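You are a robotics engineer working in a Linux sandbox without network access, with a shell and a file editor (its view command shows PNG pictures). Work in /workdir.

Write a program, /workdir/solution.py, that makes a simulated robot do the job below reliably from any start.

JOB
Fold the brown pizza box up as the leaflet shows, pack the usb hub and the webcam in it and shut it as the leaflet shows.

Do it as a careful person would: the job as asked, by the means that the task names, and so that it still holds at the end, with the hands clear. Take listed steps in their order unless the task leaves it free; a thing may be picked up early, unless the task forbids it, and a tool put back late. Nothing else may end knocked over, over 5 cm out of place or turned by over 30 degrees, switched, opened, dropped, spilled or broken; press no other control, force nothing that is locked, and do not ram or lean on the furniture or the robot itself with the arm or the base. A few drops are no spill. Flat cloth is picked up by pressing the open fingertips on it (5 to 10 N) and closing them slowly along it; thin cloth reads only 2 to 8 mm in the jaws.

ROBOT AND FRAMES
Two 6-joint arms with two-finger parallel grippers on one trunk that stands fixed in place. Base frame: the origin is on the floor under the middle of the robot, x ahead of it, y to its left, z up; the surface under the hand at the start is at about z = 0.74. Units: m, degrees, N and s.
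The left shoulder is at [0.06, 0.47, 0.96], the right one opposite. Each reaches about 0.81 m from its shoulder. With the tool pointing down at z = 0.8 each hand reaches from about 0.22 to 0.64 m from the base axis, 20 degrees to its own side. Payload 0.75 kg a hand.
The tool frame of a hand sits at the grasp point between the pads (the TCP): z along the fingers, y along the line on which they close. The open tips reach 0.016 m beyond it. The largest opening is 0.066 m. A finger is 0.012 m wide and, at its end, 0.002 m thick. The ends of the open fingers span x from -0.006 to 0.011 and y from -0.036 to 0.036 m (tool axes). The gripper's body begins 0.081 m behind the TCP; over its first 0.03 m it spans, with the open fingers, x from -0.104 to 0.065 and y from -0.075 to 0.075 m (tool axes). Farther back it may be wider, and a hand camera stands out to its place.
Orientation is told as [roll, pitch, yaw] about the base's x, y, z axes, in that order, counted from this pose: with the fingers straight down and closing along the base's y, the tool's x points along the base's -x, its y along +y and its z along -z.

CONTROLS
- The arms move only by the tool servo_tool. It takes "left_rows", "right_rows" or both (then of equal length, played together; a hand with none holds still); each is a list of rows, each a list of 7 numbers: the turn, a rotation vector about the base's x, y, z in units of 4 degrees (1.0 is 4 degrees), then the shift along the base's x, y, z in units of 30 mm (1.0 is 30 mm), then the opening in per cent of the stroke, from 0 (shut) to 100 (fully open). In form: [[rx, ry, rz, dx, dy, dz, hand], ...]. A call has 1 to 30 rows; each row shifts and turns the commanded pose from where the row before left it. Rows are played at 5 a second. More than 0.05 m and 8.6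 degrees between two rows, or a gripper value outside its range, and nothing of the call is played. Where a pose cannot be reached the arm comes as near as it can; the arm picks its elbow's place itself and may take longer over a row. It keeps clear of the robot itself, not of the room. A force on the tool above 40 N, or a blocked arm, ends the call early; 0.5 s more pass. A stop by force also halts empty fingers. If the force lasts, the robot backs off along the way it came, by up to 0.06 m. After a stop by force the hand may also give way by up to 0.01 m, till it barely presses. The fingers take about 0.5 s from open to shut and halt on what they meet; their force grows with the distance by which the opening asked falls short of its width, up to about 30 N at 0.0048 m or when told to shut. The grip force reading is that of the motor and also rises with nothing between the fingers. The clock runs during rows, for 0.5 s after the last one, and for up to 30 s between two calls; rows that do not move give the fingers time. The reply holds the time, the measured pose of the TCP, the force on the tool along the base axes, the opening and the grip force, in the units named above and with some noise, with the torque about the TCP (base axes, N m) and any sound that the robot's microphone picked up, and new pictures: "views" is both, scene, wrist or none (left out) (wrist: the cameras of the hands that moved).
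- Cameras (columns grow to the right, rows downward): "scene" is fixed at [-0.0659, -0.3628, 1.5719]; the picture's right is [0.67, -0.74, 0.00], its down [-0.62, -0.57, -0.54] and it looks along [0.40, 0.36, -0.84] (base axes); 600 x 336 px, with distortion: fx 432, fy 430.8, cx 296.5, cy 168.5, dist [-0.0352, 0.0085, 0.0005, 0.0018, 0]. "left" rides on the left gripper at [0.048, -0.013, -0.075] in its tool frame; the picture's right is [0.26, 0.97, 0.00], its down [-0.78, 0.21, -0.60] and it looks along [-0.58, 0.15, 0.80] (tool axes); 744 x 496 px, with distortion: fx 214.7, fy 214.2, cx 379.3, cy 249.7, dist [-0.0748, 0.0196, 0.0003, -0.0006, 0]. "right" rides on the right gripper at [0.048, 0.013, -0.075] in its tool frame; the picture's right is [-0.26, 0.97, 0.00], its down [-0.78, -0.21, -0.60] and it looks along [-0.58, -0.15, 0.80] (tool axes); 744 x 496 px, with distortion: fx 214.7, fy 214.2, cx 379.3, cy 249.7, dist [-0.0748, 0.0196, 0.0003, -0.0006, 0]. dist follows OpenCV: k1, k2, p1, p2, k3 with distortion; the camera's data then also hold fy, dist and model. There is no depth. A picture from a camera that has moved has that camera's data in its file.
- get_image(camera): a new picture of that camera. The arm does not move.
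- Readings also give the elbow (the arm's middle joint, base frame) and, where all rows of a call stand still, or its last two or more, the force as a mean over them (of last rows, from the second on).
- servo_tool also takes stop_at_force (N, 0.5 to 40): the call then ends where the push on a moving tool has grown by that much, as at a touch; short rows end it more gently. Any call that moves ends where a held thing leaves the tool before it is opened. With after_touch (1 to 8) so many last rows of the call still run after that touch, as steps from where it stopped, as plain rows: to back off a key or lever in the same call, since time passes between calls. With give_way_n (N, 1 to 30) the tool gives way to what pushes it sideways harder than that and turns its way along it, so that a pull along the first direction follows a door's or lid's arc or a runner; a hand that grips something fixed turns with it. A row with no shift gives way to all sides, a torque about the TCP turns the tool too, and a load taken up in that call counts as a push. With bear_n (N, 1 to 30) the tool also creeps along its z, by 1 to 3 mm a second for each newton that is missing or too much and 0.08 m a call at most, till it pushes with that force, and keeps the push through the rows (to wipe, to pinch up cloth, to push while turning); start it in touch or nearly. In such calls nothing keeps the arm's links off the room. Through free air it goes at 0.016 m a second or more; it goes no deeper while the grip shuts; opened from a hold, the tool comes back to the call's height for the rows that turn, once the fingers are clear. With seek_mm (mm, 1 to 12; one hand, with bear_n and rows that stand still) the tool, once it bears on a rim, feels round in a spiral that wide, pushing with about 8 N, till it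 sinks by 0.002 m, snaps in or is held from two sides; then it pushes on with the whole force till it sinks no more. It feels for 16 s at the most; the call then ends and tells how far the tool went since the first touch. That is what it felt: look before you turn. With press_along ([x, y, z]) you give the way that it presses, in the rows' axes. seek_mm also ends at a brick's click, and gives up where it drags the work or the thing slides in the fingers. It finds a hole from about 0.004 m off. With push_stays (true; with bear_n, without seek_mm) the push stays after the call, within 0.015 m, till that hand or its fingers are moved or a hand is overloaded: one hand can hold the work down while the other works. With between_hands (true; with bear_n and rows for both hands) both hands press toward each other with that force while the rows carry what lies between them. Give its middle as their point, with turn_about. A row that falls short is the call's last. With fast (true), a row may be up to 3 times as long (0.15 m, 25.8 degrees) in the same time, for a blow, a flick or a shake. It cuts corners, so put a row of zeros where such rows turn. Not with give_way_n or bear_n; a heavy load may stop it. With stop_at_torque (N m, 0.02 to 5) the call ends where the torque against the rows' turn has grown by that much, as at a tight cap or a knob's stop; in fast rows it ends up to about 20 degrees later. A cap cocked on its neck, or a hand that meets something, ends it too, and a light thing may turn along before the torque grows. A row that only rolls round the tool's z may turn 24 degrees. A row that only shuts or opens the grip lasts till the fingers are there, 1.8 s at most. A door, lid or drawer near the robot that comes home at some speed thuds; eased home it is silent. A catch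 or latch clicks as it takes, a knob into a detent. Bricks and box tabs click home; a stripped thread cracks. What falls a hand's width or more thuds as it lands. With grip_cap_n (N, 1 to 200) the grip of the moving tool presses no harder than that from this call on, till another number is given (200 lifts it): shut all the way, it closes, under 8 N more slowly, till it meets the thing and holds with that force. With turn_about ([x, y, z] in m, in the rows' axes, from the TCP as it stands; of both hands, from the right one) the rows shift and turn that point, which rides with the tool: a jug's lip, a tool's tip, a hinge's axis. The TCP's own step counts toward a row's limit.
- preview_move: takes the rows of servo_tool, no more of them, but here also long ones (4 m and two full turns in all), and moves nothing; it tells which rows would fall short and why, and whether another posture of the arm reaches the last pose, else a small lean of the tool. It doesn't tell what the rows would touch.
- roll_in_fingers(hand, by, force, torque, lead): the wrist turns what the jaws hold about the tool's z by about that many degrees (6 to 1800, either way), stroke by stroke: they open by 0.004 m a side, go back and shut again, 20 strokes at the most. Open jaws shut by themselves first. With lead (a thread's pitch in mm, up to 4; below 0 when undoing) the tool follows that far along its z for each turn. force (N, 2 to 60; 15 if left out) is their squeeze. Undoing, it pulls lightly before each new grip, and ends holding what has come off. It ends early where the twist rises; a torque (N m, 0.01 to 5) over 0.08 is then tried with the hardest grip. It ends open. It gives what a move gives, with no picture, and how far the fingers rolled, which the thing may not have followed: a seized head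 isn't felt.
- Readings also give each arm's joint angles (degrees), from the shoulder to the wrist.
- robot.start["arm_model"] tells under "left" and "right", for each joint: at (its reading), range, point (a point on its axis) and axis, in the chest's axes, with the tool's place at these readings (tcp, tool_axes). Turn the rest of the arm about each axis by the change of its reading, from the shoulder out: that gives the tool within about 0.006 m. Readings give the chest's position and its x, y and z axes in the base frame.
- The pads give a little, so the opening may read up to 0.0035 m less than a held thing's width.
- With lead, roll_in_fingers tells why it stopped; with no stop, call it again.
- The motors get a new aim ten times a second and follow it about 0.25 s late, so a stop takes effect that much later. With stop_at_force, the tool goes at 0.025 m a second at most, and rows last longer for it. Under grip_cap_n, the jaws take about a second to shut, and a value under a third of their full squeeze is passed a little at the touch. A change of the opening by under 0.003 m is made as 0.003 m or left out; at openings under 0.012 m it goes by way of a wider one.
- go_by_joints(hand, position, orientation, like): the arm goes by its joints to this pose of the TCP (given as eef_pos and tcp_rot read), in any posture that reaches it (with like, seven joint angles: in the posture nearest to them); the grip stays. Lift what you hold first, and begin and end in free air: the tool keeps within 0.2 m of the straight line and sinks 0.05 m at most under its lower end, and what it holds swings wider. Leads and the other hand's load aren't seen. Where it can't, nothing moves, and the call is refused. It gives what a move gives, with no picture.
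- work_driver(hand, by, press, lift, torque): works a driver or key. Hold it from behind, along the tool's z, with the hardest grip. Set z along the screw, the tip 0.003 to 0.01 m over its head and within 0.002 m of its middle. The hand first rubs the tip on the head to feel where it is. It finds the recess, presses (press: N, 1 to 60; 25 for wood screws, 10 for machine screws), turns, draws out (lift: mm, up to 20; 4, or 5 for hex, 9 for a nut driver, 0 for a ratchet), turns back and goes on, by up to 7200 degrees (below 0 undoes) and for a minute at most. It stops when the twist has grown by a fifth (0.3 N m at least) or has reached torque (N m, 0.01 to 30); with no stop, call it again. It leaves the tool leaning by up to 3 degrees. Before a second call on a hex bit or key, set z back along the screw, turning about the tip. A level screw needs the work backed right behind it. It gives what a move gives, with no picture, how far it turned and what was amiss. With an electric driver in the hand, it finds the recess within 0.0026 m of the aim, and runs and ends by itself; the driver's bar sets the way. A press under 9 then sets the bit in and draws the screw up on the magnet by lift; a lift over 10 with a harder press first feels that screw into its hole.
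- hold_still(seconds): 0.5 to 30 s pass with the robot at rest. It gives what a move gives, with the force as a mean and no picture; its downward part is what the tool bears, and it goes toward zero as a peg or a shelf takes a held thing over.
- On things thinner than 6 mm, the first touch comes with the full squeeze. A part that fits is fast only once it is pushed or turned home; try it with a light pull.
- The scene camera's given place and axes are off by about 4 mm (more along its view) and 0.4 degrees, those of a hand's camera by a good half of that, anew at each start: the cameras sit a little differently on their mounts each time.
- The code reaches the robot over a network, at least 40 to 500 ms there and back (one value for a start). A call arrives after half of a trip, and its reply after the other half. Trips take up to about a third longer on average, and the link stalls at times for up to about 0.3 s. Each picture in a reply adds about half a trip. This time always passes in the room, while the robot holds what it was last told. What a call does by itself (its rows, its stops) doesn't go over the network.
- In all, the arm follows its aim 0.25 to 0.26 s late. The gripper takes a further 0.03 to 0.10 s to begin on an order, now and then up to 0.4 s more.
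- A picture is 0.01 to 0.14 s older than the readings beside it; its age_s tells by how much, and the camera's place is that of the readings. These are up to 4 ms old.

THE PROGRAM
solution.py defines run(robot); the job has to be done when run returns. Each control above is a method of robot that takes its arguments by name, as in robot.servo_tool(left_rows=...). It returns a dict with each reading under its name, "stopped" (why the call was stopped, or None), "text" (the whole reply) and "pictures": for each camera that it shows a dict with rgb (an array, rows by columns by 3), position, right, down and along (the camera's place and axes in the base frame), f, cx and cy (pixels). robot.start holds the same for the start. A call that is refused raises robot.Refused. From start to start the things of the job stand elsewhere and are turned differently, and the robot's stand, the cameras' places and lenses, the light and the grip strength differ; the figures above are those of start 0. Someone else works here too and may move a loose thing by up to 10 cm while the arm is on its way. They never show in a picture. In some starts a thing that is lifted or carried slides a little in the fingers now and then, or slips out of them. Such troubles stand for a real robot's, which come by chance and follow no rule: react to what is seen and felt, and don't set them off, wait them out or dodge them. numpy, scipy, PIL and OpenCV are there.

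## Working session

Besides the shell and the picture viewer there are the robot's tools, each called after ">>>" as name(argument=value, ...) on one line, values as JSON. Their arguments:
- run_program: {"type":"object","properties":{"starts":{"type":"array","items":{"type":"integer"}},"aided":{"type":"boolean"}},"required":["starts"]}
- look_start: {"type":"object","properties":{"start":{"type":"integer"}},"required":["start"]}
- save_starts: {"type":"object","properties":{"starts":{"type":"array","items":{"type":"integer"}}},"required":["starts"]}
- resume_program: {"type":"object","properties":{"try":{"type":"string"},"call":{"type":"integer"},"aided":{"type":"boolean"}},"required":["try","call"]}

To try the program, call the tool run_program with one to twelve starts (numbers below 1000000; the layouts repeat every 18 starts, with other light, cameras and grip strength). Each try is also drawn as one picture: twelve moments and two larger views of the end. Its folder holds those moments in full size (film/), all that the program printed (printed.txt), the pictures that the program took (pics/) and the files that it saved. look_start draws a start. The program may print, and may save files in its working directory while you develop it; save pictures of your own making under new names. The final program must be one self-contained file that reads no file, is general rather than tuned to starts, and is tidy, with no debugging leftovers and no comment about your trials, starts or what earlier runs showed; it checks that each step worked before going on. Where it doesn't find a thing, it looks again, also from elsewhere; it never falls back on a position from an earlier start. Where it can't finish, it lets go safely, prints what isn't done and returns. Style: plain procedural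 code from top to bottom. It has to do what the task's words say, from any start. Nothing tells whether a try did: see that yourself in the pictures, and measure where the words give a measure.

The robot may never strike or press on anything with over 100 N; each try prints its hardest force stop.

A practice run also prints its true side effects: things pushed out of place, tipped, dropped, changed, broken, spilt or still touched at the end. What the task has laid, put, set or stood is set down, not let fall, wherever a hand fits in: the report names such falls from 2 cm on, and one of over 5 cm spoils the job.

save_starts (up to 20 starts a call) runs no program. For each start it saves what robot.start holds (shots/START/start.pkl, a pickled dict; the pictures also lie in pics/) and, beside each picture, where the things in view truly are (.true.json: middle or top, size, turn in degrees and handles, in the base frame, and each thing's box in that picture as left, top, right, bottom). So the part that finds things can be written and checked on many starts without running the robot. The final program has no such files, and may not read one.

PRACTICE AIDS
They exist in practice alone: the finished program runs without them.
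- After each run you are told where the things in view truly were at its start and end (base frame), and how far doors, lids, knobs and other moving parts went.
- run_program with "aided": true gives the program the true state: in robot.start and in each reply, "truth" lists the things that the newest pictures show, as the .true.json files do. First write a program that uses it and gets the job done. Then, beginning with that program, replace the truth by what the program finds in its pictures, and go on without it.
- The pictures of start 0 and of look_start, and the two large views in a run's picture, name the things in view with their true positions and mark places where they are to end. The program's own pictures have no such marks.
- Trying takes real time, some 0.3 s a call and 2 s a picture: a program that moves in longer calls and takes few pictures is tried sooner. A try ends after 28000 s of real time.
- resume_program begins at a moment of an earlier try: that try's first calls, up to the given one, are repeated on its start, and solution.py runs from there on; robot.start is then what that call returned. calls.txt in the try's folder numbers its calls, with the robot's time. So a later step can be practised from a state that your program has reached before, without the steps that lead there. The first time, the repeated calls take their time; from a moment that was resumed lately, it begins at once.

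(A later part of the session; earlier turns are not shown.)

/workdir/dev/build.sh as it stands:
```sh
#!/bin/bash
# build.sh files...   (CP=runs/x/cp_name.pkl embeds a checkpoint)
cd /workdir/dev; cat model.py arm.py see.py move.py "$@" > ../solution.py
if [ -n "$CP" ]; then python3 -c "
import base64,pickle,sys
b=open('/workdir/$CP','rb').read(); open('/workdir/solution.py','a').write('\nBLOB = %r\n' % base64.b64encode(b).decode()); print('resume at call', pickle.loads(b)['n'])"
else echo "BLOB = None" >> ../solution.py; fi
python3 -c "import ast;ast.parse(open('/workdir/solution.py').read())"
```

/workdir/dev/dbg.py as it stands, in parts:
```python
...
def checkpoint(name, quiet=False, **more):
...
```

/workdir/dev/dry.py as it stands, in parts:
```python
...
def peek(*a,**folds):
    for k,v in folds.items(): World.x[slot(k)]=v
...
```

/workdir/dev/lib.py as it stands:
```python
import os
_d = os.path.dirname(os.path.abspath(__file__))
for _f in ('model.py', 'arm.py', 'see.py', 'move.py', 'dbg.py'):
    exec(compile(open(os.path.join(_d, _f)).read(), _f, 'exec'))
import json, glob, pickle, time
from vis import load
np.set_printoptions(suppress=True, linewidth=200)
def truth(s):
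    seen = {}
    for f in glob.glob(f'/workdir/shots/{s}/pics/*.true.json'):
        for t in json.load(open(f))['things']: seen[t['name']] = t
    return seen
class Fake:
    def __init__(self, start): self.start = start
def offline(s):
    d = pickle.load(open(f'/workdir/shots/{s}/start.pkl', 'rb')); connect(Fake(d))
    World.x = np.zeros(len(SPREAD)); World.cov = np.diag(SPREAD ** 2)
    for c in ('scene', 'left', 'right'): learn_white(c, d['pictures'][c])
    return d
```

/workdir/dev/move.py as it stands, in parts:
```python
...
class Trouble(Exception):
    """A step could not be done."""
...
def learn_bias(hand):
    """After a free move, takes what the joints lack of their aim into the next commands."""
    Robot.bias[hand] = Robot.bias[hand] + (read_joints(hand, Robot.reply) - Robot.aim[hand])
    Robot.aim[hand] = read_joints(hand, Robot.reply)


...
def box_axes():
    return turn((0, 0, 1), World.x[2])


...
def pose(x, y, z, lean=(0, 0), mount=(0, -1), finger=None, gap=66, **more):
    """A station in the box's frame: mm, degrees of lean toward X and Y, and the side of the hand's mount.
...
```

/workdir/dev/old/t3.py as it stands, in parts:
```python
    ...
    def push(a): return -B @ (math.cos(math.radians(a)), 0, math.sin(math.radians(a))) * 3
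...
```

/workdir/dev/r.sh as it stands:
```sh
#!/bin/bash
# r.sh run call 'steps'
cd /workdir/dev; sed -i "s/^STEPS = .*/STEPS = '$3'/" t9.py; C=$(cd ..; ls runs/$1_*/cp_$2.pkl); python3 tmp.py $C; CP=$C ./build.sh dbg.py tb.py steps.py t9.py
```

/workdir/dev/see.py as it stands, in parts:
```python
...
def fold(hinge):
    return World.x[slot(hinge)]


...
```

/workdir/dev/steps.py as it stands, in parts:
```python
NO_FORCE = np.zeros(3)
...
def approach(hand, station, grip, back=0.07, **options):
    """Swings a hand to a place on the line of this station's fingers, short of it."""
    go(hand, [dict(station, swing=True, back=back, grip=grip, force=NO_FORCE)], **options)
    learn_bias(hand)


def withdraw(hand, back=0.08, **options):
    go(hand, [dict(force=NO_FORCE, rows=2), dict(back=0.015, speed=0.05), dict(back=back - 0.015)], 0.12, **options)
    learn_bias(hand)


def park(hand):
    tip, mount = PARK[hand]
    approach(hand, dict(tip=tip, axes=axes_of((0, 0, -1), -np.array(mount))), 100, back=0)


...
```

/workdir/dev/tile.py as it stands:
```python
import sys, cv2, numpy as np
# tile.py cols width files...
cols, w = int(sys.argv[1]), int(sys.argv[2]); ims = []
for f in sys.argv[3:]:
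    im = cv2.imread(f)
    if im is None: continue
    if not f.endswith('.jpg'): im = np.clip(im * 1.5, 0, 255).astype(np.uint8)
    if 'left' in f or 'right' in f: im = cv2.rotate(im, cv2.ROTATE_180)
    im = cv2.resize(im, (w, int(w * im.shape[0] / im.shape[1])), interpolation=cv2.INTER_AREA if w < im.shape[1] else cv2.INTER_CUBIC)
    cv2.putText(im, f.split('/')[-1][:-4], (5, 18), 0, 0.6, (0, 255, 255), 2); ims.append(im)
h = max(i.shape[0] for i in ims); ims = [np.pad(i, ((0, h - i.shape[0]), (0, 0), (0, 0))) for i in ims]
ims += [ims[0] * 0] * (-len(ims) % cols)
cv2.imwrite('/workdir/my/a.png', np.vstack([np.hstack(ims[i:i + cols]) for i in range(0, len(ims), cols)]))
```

View /workdir/runs/051_start12/film.png

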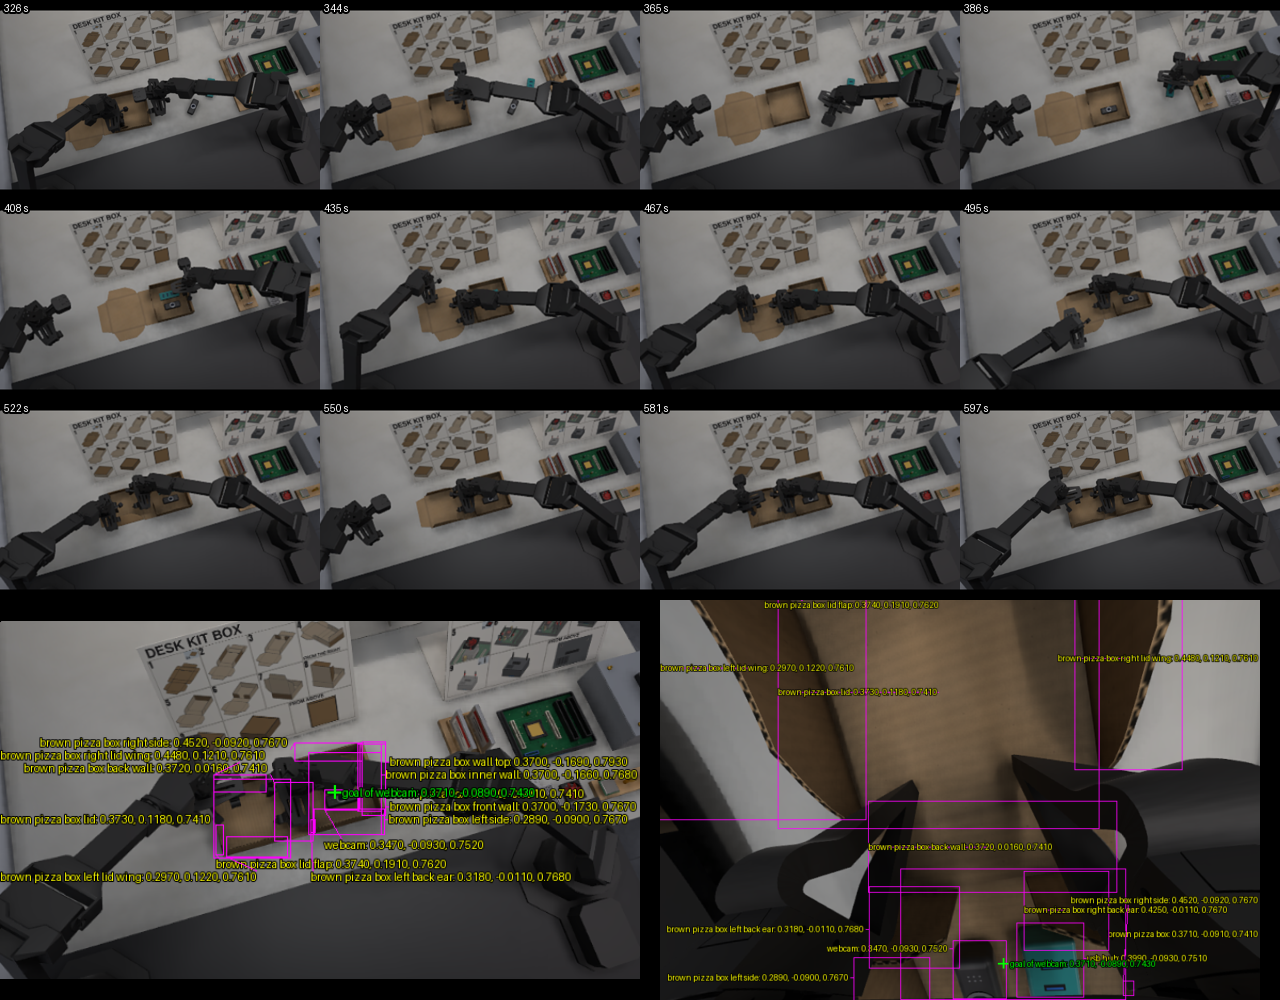

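```bash
cd /workdir/dev; cat >> t9.py <<'E'

def lid_end(back, lid):
    b, c = np.radians([back, back + lid])
    u = np.array([math.cos(c), math.sin(c)])
    return np.array([81.5, 1.5]) + 51.1 * np.array([math.cos(b), math.sin(b)]) + 153.6 * u, u, np.array([-u[1], u[0]])

def flap_station(back, push, **more):
    end, u, n = lid_end(back, 0)
    return pose(0, *(end + 4 * u + 10 * n), (0, 45), (0, -1), grip=75, force=(0, *(-push[0] * u + push[1] * n)), **more)

def lid_station(back, lid, push=1.0, **more):
    end, u, n = lid_end(back, lid)
    lean = float(np.interp(back + lid, (40, 100, 180), (55, 42, 38)))
    w = math.radians(max(back + lid, 110 - lean))
    side = np.array([-math.cos(math.radians(lean)), math.sin(math.radians(lean))])
    tip = end - 1.5 * n - 22 * np.array([math.cos(w), math.sin(w)]) - 4.5 * side * np.clip(3 * side @ n, -1, 1)
    return pose(0, *tip, (0, lean), (0, -1), grip=75, force=(0, *(push * n)), **more)

def press_top(lean):
    def spot():
        return pose(0, -76, 55, (0, -lean), (0, 1))
    approach('right', spot(), 90, back=0.04, views='wrist')
    peek('right')
    go('right', [dict(spot(), back=0.008, speed=0.1), spot(), dict(force=(0, 0, -14), rows=4)], 0.04, views='wrist'); peek('right')

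def lift1():
    park('left')
    go('right', [dict(force=NO_FORCE, rows=2), dict(shift=(0, 0, 0.1))], 0.1)
    press_top(40)
    start = flap_station(0, (0, 0), shift=box_axes() @ (0, 0.01, 0))
    approach('left', start, 75, back=0.04, views='wrist'); peek('left')
    go('left', [start, flap_station(0, (4, 0), rows=5), dict(rows=1)] + [flap_station(b, (4, 1.5)) for b in range(2, 21, 3)], 0.04, views='wrist'); peek('left', back=20)
    go('left', [flap_station(b, (4, 1.5)) for b in range(23, 45, 3)], 0.04, views='wrist'); peek('left', back=44)
    go('left', [flap_station(b, (3, 0)) for b in range(40, 15, -4)] + [dict(force=NO_FORCE, shift=box_axes() @ (0, 0.025, 0))], 0.06, views='wrist'); learn_bias('left'); peek('left', back=18)

def lift2():
    b = fold('back')
    go('left', [lid_station(b - 3, 0, 0, shift=box_axes() @ (0, 0.02, 0)), lid_station(b - 3, 0, 0)] + [lid_station(a, 0) for a in np.arange(b, 60, 4)], 0.06, views='wrist'); peek('left', back=60)
    go('left', [lid_station(a, 0) for a in np.arange(62, 91, 4)] + [lid_station(90, a) for a in range(4, 21, 4)], 0.06, views='wrist'); peek('left', back=90, lid=20)
    go('left', [lid_station(90, a) for a in range(24, 61, 4)], 0.05, views='wrist'); peek('left', lid=60)

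def close():
    withdraw('right', 0.05, views='wrist'); peek('right')
    for top in (72, 80, 86, 92):
        go('left', [lid_station(90, a, 1.5) for a in (top - 6, top - 3, top)] + [dict(rows=2)], 0.04, views='wrist'); peek('left', 'right', lid=top)
    go('left', [dict(force=(0, 0, -12), rows=3), dict(rows=5)], views='wrist'); peek('left', 'right')
    checkpoint('down')
    go('left', [dict(force=NO_FORCE, rows=2), dict(shift=(0, 0, 0.015)), dict(rows=3)], 0.04, views='wrist'); peek('left', 'right')
    go('left', [dict(shift=(0, 0.03, 0.04)), dict(rows=3)], 0.04, views='wrist'); peek('left', 'right')
E
./r.sh 051 flap 'lift1 lift2 close'
```

```text
lift1    hands 62 table 28 platform 91 leaflet 85 body-box 31 bend 36 elbow 63 limit 16 calls 9
lift2    hands 42 table 30 platform 119 leaflet 92 body-box 1 [l(-0 -33 121)lid] bend 41 elbow 56 limit 21 calls 12
down     hands 12 table 81 platform 117 leaflet 117 body-box 27 bend 36 elbow 48 limit 10 calls 18
close    hands 20 table 82 platform 119 leaflet 119 body-box 30 bend 43 elbow 48 limit 10 calls 20

resume at call 190
```

>>> resume_program(try="051_start12", call=190, aided=true)

```text
start 12: the program ran to its end; ended at 634 s after 10 calls; force stops 1, the hardest at 45 N; side effects: none; picture: runs/052_start12/film.png
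truly, at the start (base frame, m): brown pizza box middle [0.358, 0.087, 0.741], turned -5.0 degrees; usb hub middle [0.35, -0.286, 0.748], turned -26.0 degrees; brown pizza box inside top [0.358, 0.088, 0.743], turned -5.0 degrees; webcam middle [0.286, -0.18, 0.749], turned -42.0 degrees; brown pizza box front wall middle [0.349, -0.02, 0.741], turned to -0.0 degrees (shut 90.0, open 0.0); brown pizza box left side middle [0.251, 0.096, 0.741], turned to -0.0 degrees (shut 90.0, open 0.0); brown pizza box wall top middle [0.346, -0.049, 0.741], turned to -0.0 degrees (shut 90.0, open 0.0); brown pizza box right side middle [0.465, 0.077, 0.741], turned to -0.0 degrees (shut 90.0, open 0.0); brown pizza box left front ear middle [0.242, -0.011, 0.741], turned to -0.0 degrees (shut 90.0, open 0.0); brown pizza box inner wall middle [0.344, -0.077, 0.741], turned to -0.0 degrees (shut 90.0, open 0.0); brown pizza box back wall middle [0.368, 0.194, 0.741], turned to -0.0 degrees (shut 90.0, open 0.0); brown pizza box right front ear middle [0.455, -0.03, 0.741], turned to -0.0 degrees (shut 90.0, open 0.0); brown pizza box left back ear middle [0.261, 0.202, 0.741], turned to 0.0 degrees (shut 90.0, open 0.0); brown pizza box right back ear middle [0.474, 0.184, 0.741], turned to 0.0 degrees (shut 90.0, open 0.0); hard disk middle [0.405, -0.398, 0.789], turned -90.0 degrees; leaflet middle [0.625, 0.015, 0.873], turned -89.0 degrees
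truly, at the end (base frame, m): brown pizza box middle [0.372, -0.088, 0.741], turned 0.0 degrees; usb hub middle [0.4, -0.091, 0.751], turned 89.0 degrees; brown pizza box inside top [0.372, -0.086, 0.743], turned 0.0 degrees; webcam middle [0.348, -0.09, 0.752], turned -90.0 degrees; brown pizza box wall top middle [0.371, -0.166, 0.793], turned to 82.1 degrees (shut 90.0, open 0.0); brown pizza box lid flap middle [0.374, 0.194, 0.762], turned to 100.1 degrees (shut 90.0, open 0.0); brown pizza box front wall middle [0.371, -0.17, 0.767], turned to 89.5 degrees (shut 90.0, open 0.0); brown pizza box inner wall middle [0.371, -0.163, 0.768], turned to 97.0 degrees (shut 90.0, open 0.0); brown pizza box lid middle [0.373, 0.121, 0.742], turned to -0.0 degrees (shut 90.0, open 0.0); brown pizza box right lid wing middle [0.448, 0.124, 0.761], turned to 96.0 degrees (shut 90.0, open 0.0); brown pizza box left lid wing middle [0.298, 0.125, 0.761], turned to 93.8 degrees (shut 90.0, open 0.0); brown pizza box left side middle [0.29, -0.087, 0.767], turned to 88.9 degrees (shut 90.0, open 0.0); brown pizza box right side middle [0.453, -0.088, 0.767], turned to 89.9 degrees (shut 90.0, open 0.0); brown pizza box left back ear middle [0.319, -0.008, 0.768], turned to 87.7 degrees (shut 90.0, open 0.0); brown pizza box right back ear middle [0.426, -0.008, 0.767], turned to 86.4 degrees (shut 90.0, open 0.0); brown pizza box back wall middle [0.373, 0.019, 0.741], turned to 0.0 degrees (shut 90.0, open 0.0)
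truly, parts that move: brown pizza box front wall turns from 90 (shut) to 0 (open) degrees: -0 at the start, -0 to 90.5 on the way, 89.5 at the end; brown pizza box left side turns from 90 (shut) to 0 (open) degrees: -0 at the start, -0 to 89.1 on the way, 88.9 at the end; brown pizza box wall top turns from 90 (shut) to 0 (open) degrees: -0 at the start, -0 to 82.4 on the way, 82.1 at the end; brown pizza box right side turns from 90 (shut) to 0 (open) degrees: -0 at the start, -0 to 90 on the way, 89.9 at the end; brown pizza box left front ear turns from 90 (shut) to 0 (open) degrees: -0 at the start, -0 to -0 on the way, -0 at the end; brown pizza box inner wall turns from 90 (shut) to 0 (open) degrees: -0 at the start, -0 to 98.4 on the way, 97 at the end; brown pizza box back wall turns from 90 (shut) to 0 (open) degrees: -0 at the start, -0.5 to 0.1 on the way, 0 at the end; brown pizza box right front ear turns from 90 (shut) to 0 (open) degrees: -0 at the start, -0 to -0 on the way, -0 at the end
  #194 look 76 r 182/490 box (369 -92 -1) T  front 90 top 82 inner 97 flap 100 side+ 90 fear+ 90? bear+ 86 wing+ 96? side- 89 fear- 90? bear- 88 wing- 94?
  #195 look 77 r 111/421 box (370 -92 -1) T  front 90 top 82 inner 97 flap 100 side+ 90 fear+ 90? bear+ 86 wing+ 96? side- 89 fear- 90? bear- 88 wing- 94?
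  #196 look 78 l 105/347 box (371 -91 -1) T  front 90 top 82 inner 97 flap 100 side+ 90 fear+ 90? bear+ 86 wing+ 96 side- 89 fear- 90? bear- 88 wing- 94
  #197 look 79 l 119/456 box (372 -91 -1) T  front 90 top 82 inner 97 flap 100 side+ 90 fear+ 90? bear+ 86 wing+ 96 side- 89 fear- 90? bear- 88 wing- 94
  #198 look 80 l 180/477 box (373 -90 -1) T  front 90 top 82 inner 97 flap 100 side+ 90 fear+ 90? bear+ 86 wing+ 96 side- 89 fear- 90? bear- 88 wing- 94
  #199 look 81 l 187/493 box (373 -91 -0) T  front 90 top 82 inner 97 flap 100 side+ 90 fear+ 90? bear+ 86 wing+ 96 side- 89 fear- 90? bear- 88 wing- 94
== checkpoint lift1 at call 199
TROUBLE a move was cut short: stopped in row 9 (left hand): the force on the tool passed its limit at 45 N (the readings are from after the stop); the commanded pose is now the measured one
```

```bash
cd /workdir/dev; python3 rd.py 052 190 201 | cut -c1-150 | grep -v look; python3 tile.py 3 600 ../runs/052_start12/v07[789]*.jpg ../runs/052_start12/v08[01]*.jpg
```

```text
191 600s l (-71 446 217) miss (1 -2 7) lean (0 0) w 66 gf 0 F (6 -3 -0) cmd (0 0 0) 
192 602s r (1 155 101) miss (-2 -0 -4) lean (0 -26) w 59 gf 0 F (1 -1 -5) cmd (0 0 0) 
193 606s r (20 28 98) miss (20 130 12) lean (5 -35) w 59 gf 0 F (6 7 -4) cmd (0 0 0) 
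194 610s r (4 -103 92) miss (4 -1 6) lean (-1 -41) w 59 gf 0 F (7 3 -4) cmd (0 0 0) 
195 613s r (-2 -79 54) miss (-2 -3 -1) lean (0 -40) w 60 gf 1 F (-5 -5 22) cmd (0 0 -14) 
196 616s l (-11 336 35) miss (-11 7 -4) lean (3 43) w 50 gf 0 F (1 -0 2) cmd (0 0 0) 
197 622s l (-6 262 82) miss (-6 -12 0) lean (1 46) w 50 gf 0 F (0 0 -5) cmd (-0 -4 0) 
198 626s l (-9 213 152) miss (-9 -12 -2) lean (2 46) w 50 gf 0 F (-1 -1 -6) cmd (-0 -4 -2) 
199 631s l (-0 302 68) miss (-0 -2 -0) lean (0 45) w 50 gf 0 F (7 -2 -5) cmd (0 0 0) 
200 634s l (-2 302 5) miss (-2 124 -150) lean (1 53) w 50 gf 0 F (-2 3 4) cmd (-0 -1 1) STOP
```

View /workdir/my/a.png

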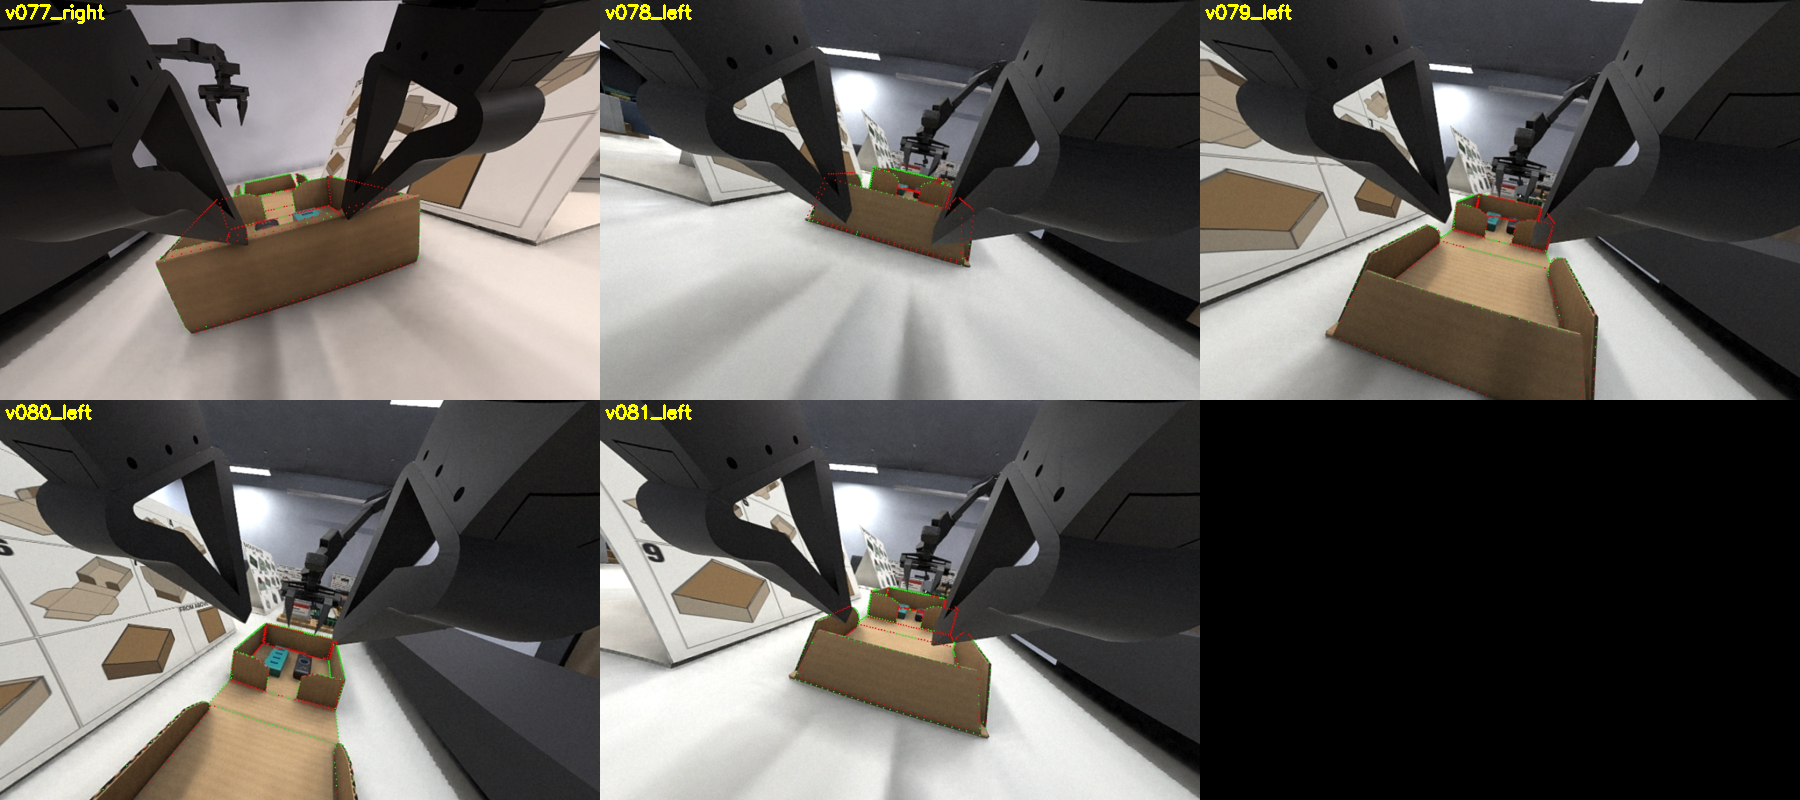

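```bash
cd /workdir/dev; cat >> t9.py <<'E'

def flap_grip(back, flap, **more):
    end, u, n = lid_end(back, 0)
    a = math.radians(back + flap)
    return pose(0, *(end + 20 * np.array([math.cos(a), math.sin(a)])), (0, 90 - back - flap), (1, 0), **more)

def lift1():
    f = fold('flap')
    approach('left', flap_grip(0, f), 50, back=0.045, views='wrist'); peek('left')
    go('left', [flap_grip(0, f), dict(grip=0), dict(rows=2)], 0.06, grip_cap_n=6)
    go('left', [flap_grip(b, f) for b in range(2, 41, 3)], 0.06, views='wrist'); peek('left', back=38)
    go('left', [flap_grip(b, f) for b in range(35, 15, -3)] + [dict(grip=50, rows=2), dict(back=0.045)], 0.08, views='wrist', grip_cap_n=200); learn_bias('left'); peek('left', back=16)
    if fold('back') < 8: raise Trouble('not lifted')
    approach('left', lid_station(fold('back') - 3, 0, 0, shift=box_axes() @ (0, 0.02, 0)), 75, back=0.04, views='wrist'); peek('left')
E
./r.sh 052 195 'lift1 lift2 close'
```

```text
lift1    hands 107 table 46 platform 114 leaflet 82 body-box 1 [l(-0 264 89)flap] bend 55 elbow 37 limit 3 [l(-0 228 141)(58 60 37 -28 123 49)] calls 5
lift2    hands 41 table 23 platform 121 leaflet 84 body-box 1 [l(-0 -33 121)lid] bend 41 elbow 55 limit 20 calls 8
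down     hands 12 [at(22 -86 257) l(-0 -48 93)] table 81 platform 117 leaflet 116 body-box 27 bend 36 elbow 46 limit 9 calls 14
close    hands 20 table 82 platform 121 leaflet 118 body-box 30 bend 44 elbow 46 limit 9 calls 16

resume at call 195
```

>>> resume_program(try="052_start12", call=195, aided=true)

```text
start 12: the program ran to its end; ended at 628 s after 4 calls; force stops 0; side effects: kit front is still touched; picture: runs/053_start12/film.png
truly, at the start (base frame, m): brown pizza box middle [0.358, 0.087, 0.741], turned -5.0 degrees; usb hub middle [0.35, -0.286, 0.748], turned -26.0 degrees; brown pizza box inside top [0.358, 0.088, 0.743], turned -5.0 degrees; webcam middle [0.286, -0.18, 0.749], turned -42.0 degrees; brown pizza box front wall middle [0.349, -0.02, 0.741], turned to -0.0 degrees (shut 90.0, open 0.0); brown pizza box left side middle [0.251, 0.096, 0.741], turned to -0.0 degrees (shut 90.0, open 0.0); brown pizza box wall top middle [0.346, -0.049, 0.741], turned to -0.0 degrees (shut 90.0, open 0.0); brown pizza box right side middle [0.465, 0.077, 0.741], turned to -0.0 degrees (shut 90.0, open 0.0); brown pizza box left front ear middle [0.242, -0.011, 0.741], turned to -0.0 degrees (shut 90.0, open 0.0); brown pizza box inner wall middle [0.344, -0.077, 0.741], turned to -0.0 degrees (shut 90.0, open 0.0); brown pizza box back wall middle [0.368, 0.194, 0.741], turned to -0.0 degrees (shut 90.0, open 0.0); brown pizza box right front ear middle [0.455, -0.03, 0.741], turned to -0.0 degrees (shut 90.0, open 0.0); brown pizza box left back ear middle [0.261, 0.202, 0.741], turned to 0.0 degrees (shut 90.0, open 0.0); brown pizza box right back ear middle [0.474, 0.184, 0.741], turned to 0.0 degrees (shut 90.0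, open 0.0); hard disk middle [0.405, -0.398, 0.789], turned -90.0 degrees; leaflet middle [0.625, 0.015, 0.873], turned -89.0 degrees
truly, at the end (base frame, m): brown pizza box middle [0.372, -0.09, 0.741], turned -1.0 degrees; usb hub middle [0.399, -0.093, 0.751], turned 89.0 degrees; brown pizza box inside top [0.372, -0.088, 0.743], turned -1.0 degrees; webcam middle [0.348, -0.092, 0.752], turned -91.0 degrees; brown pizza box wall top middle [0.371, -0.168, 0.793], turned to 82.1 degrees (shut 90.0, open 0.0); brown pizza box front wall middle [0.371, -0.171, 0.767], turned to 90.5 degrees (shut 90.0, open 0.0); brown pizza box inner wall middle [0.371, -0.164, 0.768], turned to 97.1 degrees (shut 90.0, open 0.0); brown pizza box lid flap middle [0.374, 0.191, 0.771], turned to 99.6 degrees (shut 90.0, open 0.0); brown pizza box left side middle [0.29, -0.089, 0.767], turned to 88.9 degrees (shut 90.0, open 0.0); brown pizza box lid middle [0.373, 0.119, 0.747], turned to 0.2 degrees (shut 90.0, open 0.0); brown pizza box right side middle [0.453, -0.091, 0.767], turned to 89.9 degrees (shut 90.0, open 0.0); brown pizza box right lid wing middle [0.448, 0.121, 0.767], turned to 96.0 degrees (shut 90.0, open 0.0); brown pizza box left lid wing middle [0.298, 0.122, 0.767], turned to 93.8 degrees (shut 90.0, open 0.0); brown pizza box left back ear middle [0.319, -0.01, 0.768], turned to 87.8 degrees (shut 90.0, open 0.0); brown pizza box right back ear middle [0.425, -0.011, 0.767], turned to 86.4 degrees (shut 90.0, open 0.0); brown pizza box back wall middle [0.373, 0.017, 0.743], turned to 2.4 degrees (shut 90.0, open 0.0)
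truly, parts that move: brown pizza box front wall turns from 90 (shut) to 0 (open) degrees: -0 at the start, -0 to 90.5 on the way, 90.5 at the end; brown pizza box left side turns from 90 (shut) to 0 (open) degrees: -0 at the start, -0 to 88.9 on the way, 88.9 at the end; brown pizza box wall top turns from 90 (shut) to 0 (open) degrees: -0 at the start, -0 to 82.1 on the way, 82.1 at the end; brown pizza box right side turns from 90 (shut) to 0 (open) degrees: -0 at the start, -0 to 89.9 on the way, 89.9 at the end; brown pizza box left front ear turns from 90 (shut) to 0 (open) degrees: -0 at the start, -0 to -0 on the way, -0 at the end; brown pizza box inner wall turns from 90 (shut) to 0 (open) degrees: -0 at the start, -0 to 97.1 on the way, 97.1 at the end; brown pizza box back wall turns from 90 (shut) to 0 (open) degrees: -0 at the start, -0.1 to 25.9 on the way, 2.4 at the end; brown pizza box right front ear turns from 90 (shut) to 0 (open) degrees: -0 at the start, -0 to 90 on the way, 90 at the end
  #196 look 78 l 39/193 box (369 -91 -1) T  front 90 top 82 inner 97 flap 100 side+ 90 fear+ 90? bear+ 86 wing+ 96 side- 89 fear- 90? bear- 88 wing- 94
  #198 look 79 l 19/146 box (370 -90 -1) T  front 90 top 82 inner 97 back 26 lid 15 flap 98 side+ 90 fear+ 90? bear+ 86 wing+ 96 side- 89 fear- 90? bear- 88 wing- 94
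  #199 look 80 l 47/209 box (371 -90 -1) T  front 90 top 82 inner 97 back 2 flap 100 side+ 90 fear+ 90? bear+ 86 wing+ 96 side- 89 fear- 90? bear- 88 wing- 94
TROUBLE not lifted
```

```bash
cd /workdir/dev; python3 - <<'E'
s=open('t9.py').read()
s=s.replace("(0, 90 - back - flap), (1, 0), **more)","(0, max(-46, 90 - back - flap)), (1, 0), **more)")
s=s.replace("""[flap_grip(b, f) for b in range(2, 41, 3)], 0.06""","""[flap_grip(b, f, force=(0, 2 * math.cos(b / 57), 2 * math.sin(b / 57))) for b in range(2, 48, 3)] + [dict(rows=15)], 0.06""")
s=s.replace("""[flap_grip(b, f) for b in range(35, 15, -3)]""","""[flap_grip(b, f, force=NO_FORCE) for b in range(44, 24, -3)]""")
s=s.replace("fold('back') < 8","fold('back') < 6")
s=s.replace("    return pose(0, *tip, (0, lean), (0, -1), grip=75, force=(0, *(push * n))","    tip[1] = max(tip[1], 7)\n    return pose(0, *tip, (0, lean), (0, -1), grip=75, force=(0, *(push * n))")
open('t9.py','w').write(s)
E
./r.sh 052 195 'lift1 lift2 close'
```

```text
TROUBLE the left hand cannot reach [0.373 0.12  0.895]
ame]()
    ~~~~~~~~~~~~~~~^^
  File "t9.py", line 162, in lift1
    go('left', [flap_grip(b, f, force=(0, 2 * math.cos(b / 57), 2 * math.sin(b / 57))) for b in range(2, 48, 3)] + [dict(rows=15)], 0.06, views='wrist'); peek('left', back=38)
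    ~~^^^^^^^^^^^^^^^^^^^^^^^^^^^^^^^^^^^^^^^^^^^^^^^^^^^^^^^^^^^^^^^^^^^^^^^^^^^^^^^^^^^^^^^^^^^^^^^^^^^^^^^^^^^^^^^^^^^^^^^^^^^^^^^^^^^^^^^^^^^^^^^^^^
  File "move.py", line 133, in go
    play(hand, line(hand, stations, speed), **options)
  File "move.py", line 126, in line
    raise Trouble('the %s hand cannot reach %s' % (hand, np.round(to_tip, 3)))
lib.Trouble: the left hand cannot reach [0.373 0.12  0.895]


resume at call 195
```

>>> resume_program(try="052_start12", call=195, aided=true)

```text
start 12: the program ran to its end; ended at 621 s after 2 calls; force stops 0; side effects: kit front is still touched; kit flap is still touched; picture: runs/054_start12/film.png
truly, at the start (base frame, m): brown pizza box middle [0.358, 0.087, 0.741], turned -5.0 degrees; usb hub middle [0.35, -0.286, 0.748], turned -26.0 degrees; brown pizza box inside top [0.358, 0.088, 0.743], turned -5.0 degrees; webcam middle [0.286, -0.18, 0.749], turned -42.0 degrees; brown pizza box front wall middle [0.349, -0.02, 0.741], turned to -0.0 degrees (shut 90.0, open 0.0); brown pizza box left side middle [0.251, 0.096, 0.741], turned to -0.0 degrees (shut 90.0, open 0.0); brown pizza box wall top middle [0.346, -0.049, 0.741], turned to -0.0 degrees (shut 90.0, open 0.0); brown pizza box right side middle [0.465, 0.077, 0.741], turned to -0.0 degrees (shut 90.0, open 0.0); brown pizza box left front ear middle [0.242, -0.011, 0.741], turned to -0.0 degrees (shut 90.0, open 0.0); brown pizza box inner wall middle [0.344, -0.077, 0.741], turned to -0.0 degrees (shut 90.0, open 0.0); brown pizza box back wall middle [0.368, 0.194, 0.741], turned to -0.0 degrees (shut 90.0, open 0.0); brown pizza box right front ear middle [0.455, -0.03, 0.741], turned to -0.0 degrees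 (shut 90.0, open 0.0); brown pizza box left back ear middle [0.261, 0.202, 0.741], turned to 0.0 degrees (shut 90.0, open 0.0); brown pizza box right back ear middle [0.474, 0.184, 0.741], turned to 0.0 degrees (shut 90.0, open 0.0); hard disk middle [0.405, -0.398, 0.789], turned -90.0 degrees; leaflet middle [0.625, 0.015, 0.873], turned -89.0 degrees
truly, at the end (base frame, m): brown pizza box middle [0.371, -0.09, 0.741], turned 0.0 degrees; usb hub middle [0.399, -0.093, 0.751], turned 89.0 degrees; brown pizza box inside top [0.371, -0.088, 0.743], turned 0.0 degrees; webcam middle [0.347, -0.092, 0.752], turned -90.0 degrees; brown pizza box lid flap middle [0.373, 0.191, 0.762], turned to 100.9 degrees (shut 90.0, open 0.0); brown pizza box wall top middle [0.371, -0.168, 0.793], turned to 82.1 degrees (shut 90.0, open 0.0); brown pizza box front wall middle [0.371, -0.172, 0.767], turned to 90.5 degrees (shut 90.0, open 0.0); brown pizza box inner wall middle [0.371, -0.164, 0.768], turned to 97.1 degrees (shut 90.0, open 0.0); brown pizza box lid middle [0.373, 0.119, 0.741], turned to -0.0 degrees (shut 90.0, open 0.0); brown pizza box right lid wing middle [0.448, 0.122, 0.761], turned to 96.0 degrees (shut 90.0, open 0.0); brown pizza box left lid wing middle [0.297, 0.123, 0.761], turned to 93.8 degrees (shut 90.0, open 0.0); brown pizza box left side middle [0.289, -0.09, 0.767], turned to 88.9 degrees (shut 90.0, open 0.0); brown pizza box right side middle [0.453, -0.091, 0.767], turned to 89.9 degrees (shut 90.0, open 0.0); brown pizza box back wall middle [0.372, 0.017, 0.742], turned to 0.0 degrees (shut 90.0, open 0.0); brown pizza box left back ear middle [0.318, -0.01, 0.768], turned to 87.8 degrees (shut 90.0, open 0.0); brown pizza box right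 back ear middle [0.425, -0.011, 0.767], turned to 86.4 degrees (shut 90.0, open 0.0)
truly, parts that move: brown pizza box front wall turns from 90 (shut) to 0 (open) degrees: -0 at the start, -0 to 90.5 on the way, 90.5 at the end; brown pizza box left side turns from 90 (shut) to 0 (open) degrees: -0 at the start, -0 to 88.9 on the way, 88.9 at the end; brown pizza box wall top turns from 90 (shut) to 0 (open) degrees: -0 at the start, -0 to 82.1 on the way, 82.1 at the end; brown pizza box right side turns from 90 (shut) to 0 (open) degrees: -0 at the start, -0 to 89.9 on the way, 89.9 at the end; brown pizza box left front ear turns from 90 (shut) to 0 (open) degrees: -0 at the start, -0 to -0 on the way, -0 at the end; brown pizza box inner wall turns from 90 (shut) to 0 (open) degrees: -0 at the start, -0 to 97.1 on the way, 97.1 at the end; brown pizza box back wall turns from 90 (shut) to 0 (open) degrees: -0 at the start, -0 to -0 on the way, 0 at the end; brown pizza box right front ear turns from 90 (shut) to 0 (open) degrees: -0 at the start, -0 to -0 on the way, -0 at the end
  #196 look 78 l 44/193 box (370 -90 -1) T  front 90 top 82 inner 97 flap 100 side+ 90 fear+ 90? bear+ 86 wing+ 96 side- 89 fear- 90? bear- 88 wing- 94
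TROUBLE the left hand cannot reach [0.372 0.122 0.895]
```

```bash
cd /workdir/dev; cat >> t9.py <<'E'

def wing_grip(back, **more):
    end, u, n = lid_end(back, 0)
    return pose(-75.5, *(end - 88 * u + 24 * n - (0, 5)), (0, -0.25 * back), (0, 1), **more)

def lift1():
    approach('left', wing_grip(0), 40, back=0.045, views='wrist'); peek('left')
    go('left', [wing_grip(0), dict(grip=0), dict(rows=2)], 0.06, grip_cap_n=5)
    go('left', [wing_grip(b, force=(0, math.cos(b / 57), 1 + math.sin(b / 57))) for b in range(2, 58, 3)] + [dict(rows=5)], 0.06, views='wrist'); peek('left', back=50)
    go('left', [wing_grip(b, force=NO_FORCE) for b in range(54, 29, -3)] + [dict(grip=40, rows=2), dict(back=0.05)], 0.08, views='wrist', grip_cap_n=200); learn_bias('left'); peek('left', back=20)
    if fold('back') < 6: raise Trouble('not lifted')
    go('left', [dict(shift=(0, 0.04, 0.05))], 0.1)
    approach('left', lid_station(fold('back') - 3, 0, 0, shift=box_axes() @ (0, 0.03, 0)), 75, back=0.06, views='wrist'); peek('left')
E
./r.sh 052 195 'lift1 lift2 close'
```

```text
lift1    hands 102 table 71 platform 48 leaflet 112 body-box 2 [l(-76 171 76)flap] bend 47 elbow 62 limit 22 calls 7
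lift2    hands 41 table 37 platform 121 leaflet 93 body-box 1 [l(-0 -33 121)lid] bend 41 elbow 55 limit 20 calls 10
down     hands 12 [at(22 -86 257) l(-0 -48 93)] table 81 platform 117 leaflet 116 body-box 27 bend 36 elbow 46 limit 9 calls 16
close    hands 20 table 82 platform 121 leaflet 118 body-box 30 bend 44 elbow 46 limit 9 calls 18

resume at call 195
```

>>> resume_program(try="052_start12", call=195, aided=true)

```text
start 12: the program ran to its end; ended at 679 s after 26 calls; force stops 0; side effects: kit lid is still touched; picture: runs/055_start12/film.png
truly, at the start (base frame, m): brown pizza box middle [0.358, 0.087, 0.741], turned -5.0 degrees; usb hub middle [0.35, -0.286, 0.748], turned -26.0 degrees; brown pizza box inside top [0.358, 0.088, 0.743], turned -5.0 degrees; webcam middle [0.286, -0.18, 0.749], turned -42.0 degrees; brown pizza box front wall middle [0.349, -0.02, 0.741], turned to -0.0 degrees (shut 90.0, open 0.0); brown pizza box left side middle [0.251, 0.096, 0.741], turned to -0.0 degrees (shut 90.0, open 0.0); brown pizza box wall top middle [0.346, -0.049, 0.741], turned to -0.0 degrees (shut 90.0, open 0.0); brown pizza box right side middle [0.465, 0.077, 0.741], turned to -0.0 degrees (shut 90.0, open 0.0); brown pizza box left front ear middle [0.242, -0.011, 0.741], turned to -0.0 degrees (shut 90.0, open 0.0); brown pizza box inner wall middle [0.344, -0.077, 0.741], turned to -0.0 degrees (shut 90.0, open 0.0); brown pizza box back wall middle [0.368, 0.194, 0.741], turned to -0.0 degrees (shut 90.0, open 0.0); brown pizza box right front ear middle [0.455, -0.03, 0.741], turned to -0.0 degrees (shut 90.0, open 0.0); brown pizza box left back ear middle [0.261, 0.202, 0.741], turned to 0.0 degrees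 (shut 90.0, open 0.0); brown pizza box right back ear middle [0.474, 0.184, 0.741], turned to 0.0 degrees (shut 90.0, open 0.0); hard disk middle [0.405, -0.398, 0.789], turned -90.0 degrees; leaflet middle [0.625, 0.015, 0.873], turned -89.0 degrees
truly, at the end (base frame, m): brown pizza box middle [0.374, -0.091, 0.741], turned -1.0 degrees; usb hub middle [0.402, -0.094, 0.751], turned 89.0 degrees; webcam middle [0.35, -0.093, 0.752], turned -91.0 degrees; brown pizza box lid middle [0.374, -0.078, 0.817], turned to 75.3 degrees (shut 90.0, open 0.0); brown pizza box lid flap middle [0.373, -0.153, 0.822], turned to 99.9 degrees (shut 90.0, open 0.0); brown pizza box wall top middle [0.373, -0.169, 0.793], turned to 82.1 degrees (shut 90.0, open 0.0); brown pizza box front wall middle [0.373, -0.172, 0.767], turned to 89.5 degrees (shut 90.0, open 0.0); brown pizza box left lid wing middle [0.297, -0.086, 0.8], turned to 89.2 degrees (shut 90.0, open 0.0); brown pizza box inner wall middle [0.373, -0.165, 0.768], turned to 97.0 degrees (shut 90.0, open 0.0); brown pizza box right lid wing middle [0.449, -0.088, 0.8], turned to 95.9 degrees (shut 90.0, open 0.0); brown pizza box left side middle [0.292, -0.089, 0.767], turned to 89.6 degrees (shut 90.0, open 0.0); brown pizza box right side middle [0.455, -0.092, 0.767], turned to 89.9 degrees (shut 90.0, open 0.0); brown pizza box back wall middle [0.375, -0.007, 0.767], turned to 85.6 degrees (shut 90.0, open 0.0); hard disk middle [0.405, -0.398, 0.789], turned -90.0 degrees; memory module middle [0.288, -0.398, 0.769], turned -90.0 degrees; slotted holder middle [0.337, -0.42, 0.754], turned -90.0 degrees
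truly, parts that move: brown pizza box front wall turns from 90 (shut) to 0 (open) degrees: -0 at the start, -0 to 90.5 on the way, 89.5 at the end; brown pizza box left side turns from 90 (shut) to 0 (open) degrees: -0 at the start, -0 to 89.6 on the way, 89.6 at the end; brown pizza box wall top turns from 90 (shut) to 0 (open) degrees: -0 at the start, -0 to 82.1 on the way, 82.1 at the end; brown pizza box right side turns from 90 (shut) to 0 (open) degrees: -0 at the start, -0 to 89.9 on the way, 89.9 at the end; brown pizza box left front ear turns from 90 (shut) to 0 (open) degrees: -0 at the start, -0 to -0 on the way, -0 at the end; brown pizza box inner wall turns from 90 (shut) to 0 (open) degrees: -0 at the start, -0 to 97.1 on the way, 97 at the end; brown pizza box back wall turns from 90 (shut) to 0 (open) degrees: -0 at the start, -0 to 90.5 on the way, 85.6 at the end; brown pizza box right front ear turns from 90 (shut) to 0 (open) degrees: -0 at the start, -0 to -0 on the way, -0 at the end
ar- 90? bear- 88 wing- 94
  #198 look 79 l 40/243 box (371 -91 -1) T  front 90 top 82 inner 97 back 49 lid 8 flap 100 side+ 90 fear+ 90? bear+ 87 wing+ 96 side- 89 fear- 90? bear- 88 wing- 91
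  #199 look 80 l 66/244 box (372 -92 -1) T  front 90 top 82 inner 97 back 11 lid -2 flap 100 side+ 90 fear+ 90? bear+ 87 wing+ 96 side- 89 fear- 90? bear- 88 wing- 89
  #202 look 81 l 46/234 box (372 -91 -1) T  front 90 top 82 inner 97 back 11 lid -2 flap 100 side+ 90 fear+ 90? bear+ 87 wing+ 96 side- 89 fear- 90? bear- 88 wing- 89
== checkpoint lift1 at call 202
  #204 look 82 l 68/209 box (374 -89 -1) T  front 90 top 82 inner 97 back 53 lid 9 flap 100 side+ 90 fear+ 90? bear+ 87 wing+ 96 side- 89 fear- 90? bear- 88 wing- 89
  #205 look 83 l 34/140 box (375 -89 -1) T  front 90 top 82 inner 97 back 90 lid 22 flap 100 side+ 90 fear+ 90? bear+ 90 wing+ 96 side- 89 fear- 90? bear- 90 wing- 89
  #206 look 84 l 25/91 box (375 -89 -1) T  front 90 top 82 inner 97 back 90 lid 65 flap 100 side+ 90 fear+ 90? bear+ 90 wing+ 96 side- 89 fear- 90? bear- 90 wing- 89
== checkpoint lift2 at call 206
  #207 look 85 r 73/428 box (371 -91 -0) T  front 90 top 82 inner 97 back 90 lid 65 flap 100 side+ 90 fear+ 90? bear+ 90 wing+ 96 side- 89 fear- 90? bear- 90 wing- 89
  #209 look 86 lr 104/381 box (372 -91 -1) T  front 90 top 82 inner 97 back 90 lid 78 flap 100 side+ 90 fear+ 90? bear+ 90 wing+ 96 side- 89 fear- 90? bear- 90 wing- 89
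  #211 look 87 lr 142/380 box (372 -90 -1) T  front 90 top 82 inner 97 back 90 lid 86 flap 100 side+ 90 fear+ 90? bear+ 90 wing+ 96 side- 89 fear- 90? bear- 90 wing- 89
  #213 look 88 lr 181/506 box (372 -90 -0) T  front 90 top 82 inner 97 back 90 lid 92 flap 100 side+ 90 fear+ 90? bear+ 90 wing+ 96 side- 90 fear- 90? bear- 90 wing- 89
  #215 look 89 lr 157/504 box (373 -92 -0) T  front 90 top 82 inner 97 back 90 lid 92 flap 103 side+ 90 fear+ 90? bear+ 90 wing+ 96 side- 90 fear- 90? bear- 90 wing- 89
  #217 look 90 lr 166/502 box (373 -93 0) T  front 90 top 82 inner 97 back 90 lid 92 flap 103 side+ 90 fear+ 90? bear+ 90 wing+ 96 side- 90 fear- 90? bear- 90 wing- 89
== checkpoint down at call 217
  #219 look 91 lr 155/505 box (373 -93 -0) T  front 90 top 82 inner 97 back 90 lid 93 flap 100 side+ 90 fear+ 90? bear+ 90 wing+ 96 side- 90 fear- 90? bear- 90 wing- 89
  #221 look 92 lr 77/392 box (373 -93 -0) T  front 90 top 82 inner 97 back 86 lid 75 flap 100 side+ 90 fear+ 90? bear+ 89 wing+ 96 side- 90 fear- 90? bear- 89 wing- 89
== checkpoint close at call 221
```

```bash
cd /workdir/dev; python3 rd.py 055 204 221 | cut -c1-150 | grep -v look; grep -i -n "heard\|click" ../runs/055_start12/printed.txt; python3 tile.py 3 600 ../runs/055_start12/v08[568]_right.jpg ../runs/055_start12/v09[012]_right.jpg
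```

```text
204 651s l (-1 178 151) miss (-1 -1 -4) lean (0 51) w 50 gf 0 F (1 2 -5) cmd (-0 -1 1) 
205 656s l (-3 40 167) miss (-3 -2 -7) lean (2 42) w 50 gf 0 F (-7 9 1) cmd (-0 -1 -0) 
206 659s l (-2 -33 110) miss (-2 0 -11) lean (2 40) w 50 gf 0 F (-8 14 1) cmd (-0 -0 -1) 
207 661s r (-5 -111 95) miss (1 0 2) lean (-0 -40) w 59 gf 0 F (7 3 -4) cmd (0 0 0) 
208 664s l (-2 -46 83) miss (-2 1 -14) lean (2 39) w 50 gf 0 F (-8 12 2) cmd (-0 -0 -1) 
210 666s l (-3 -50 66) miss (-3 1 -14) lean (2 39) w 50 gf 0 F (-9 13 3) cmd (-0 -0 -1) 
212 668s l (-3 -52 53) miss (-3 1 -13) lean (2 38) w 50 gf 0 F (-8 13 5) cmd (-0 -0 -1) 
214 670s l (-2 -56 51) miss (-1 -2 -1) lean (2 39) w 50 gf 0 F (-5 8 9) cmd (0 0 -1) 
216 673s l (-3 -55 51) miss (-1 -3 -1) lean (2 40) w 50 gf 0 F (2 -4 21) cmd (0 0 -12) 
218 676s l (-5 -51 53) miss (-3 0 -14) lean (3 38) w 50 gf 0 F (0 1 -4) cmd (0 0 0) 
220 679s l (-5 -22 96) miss (-3 -1 -12) lean (3 38) w 50 gf 0 F (10 -15 -2) cmd (0 0 0) 
```

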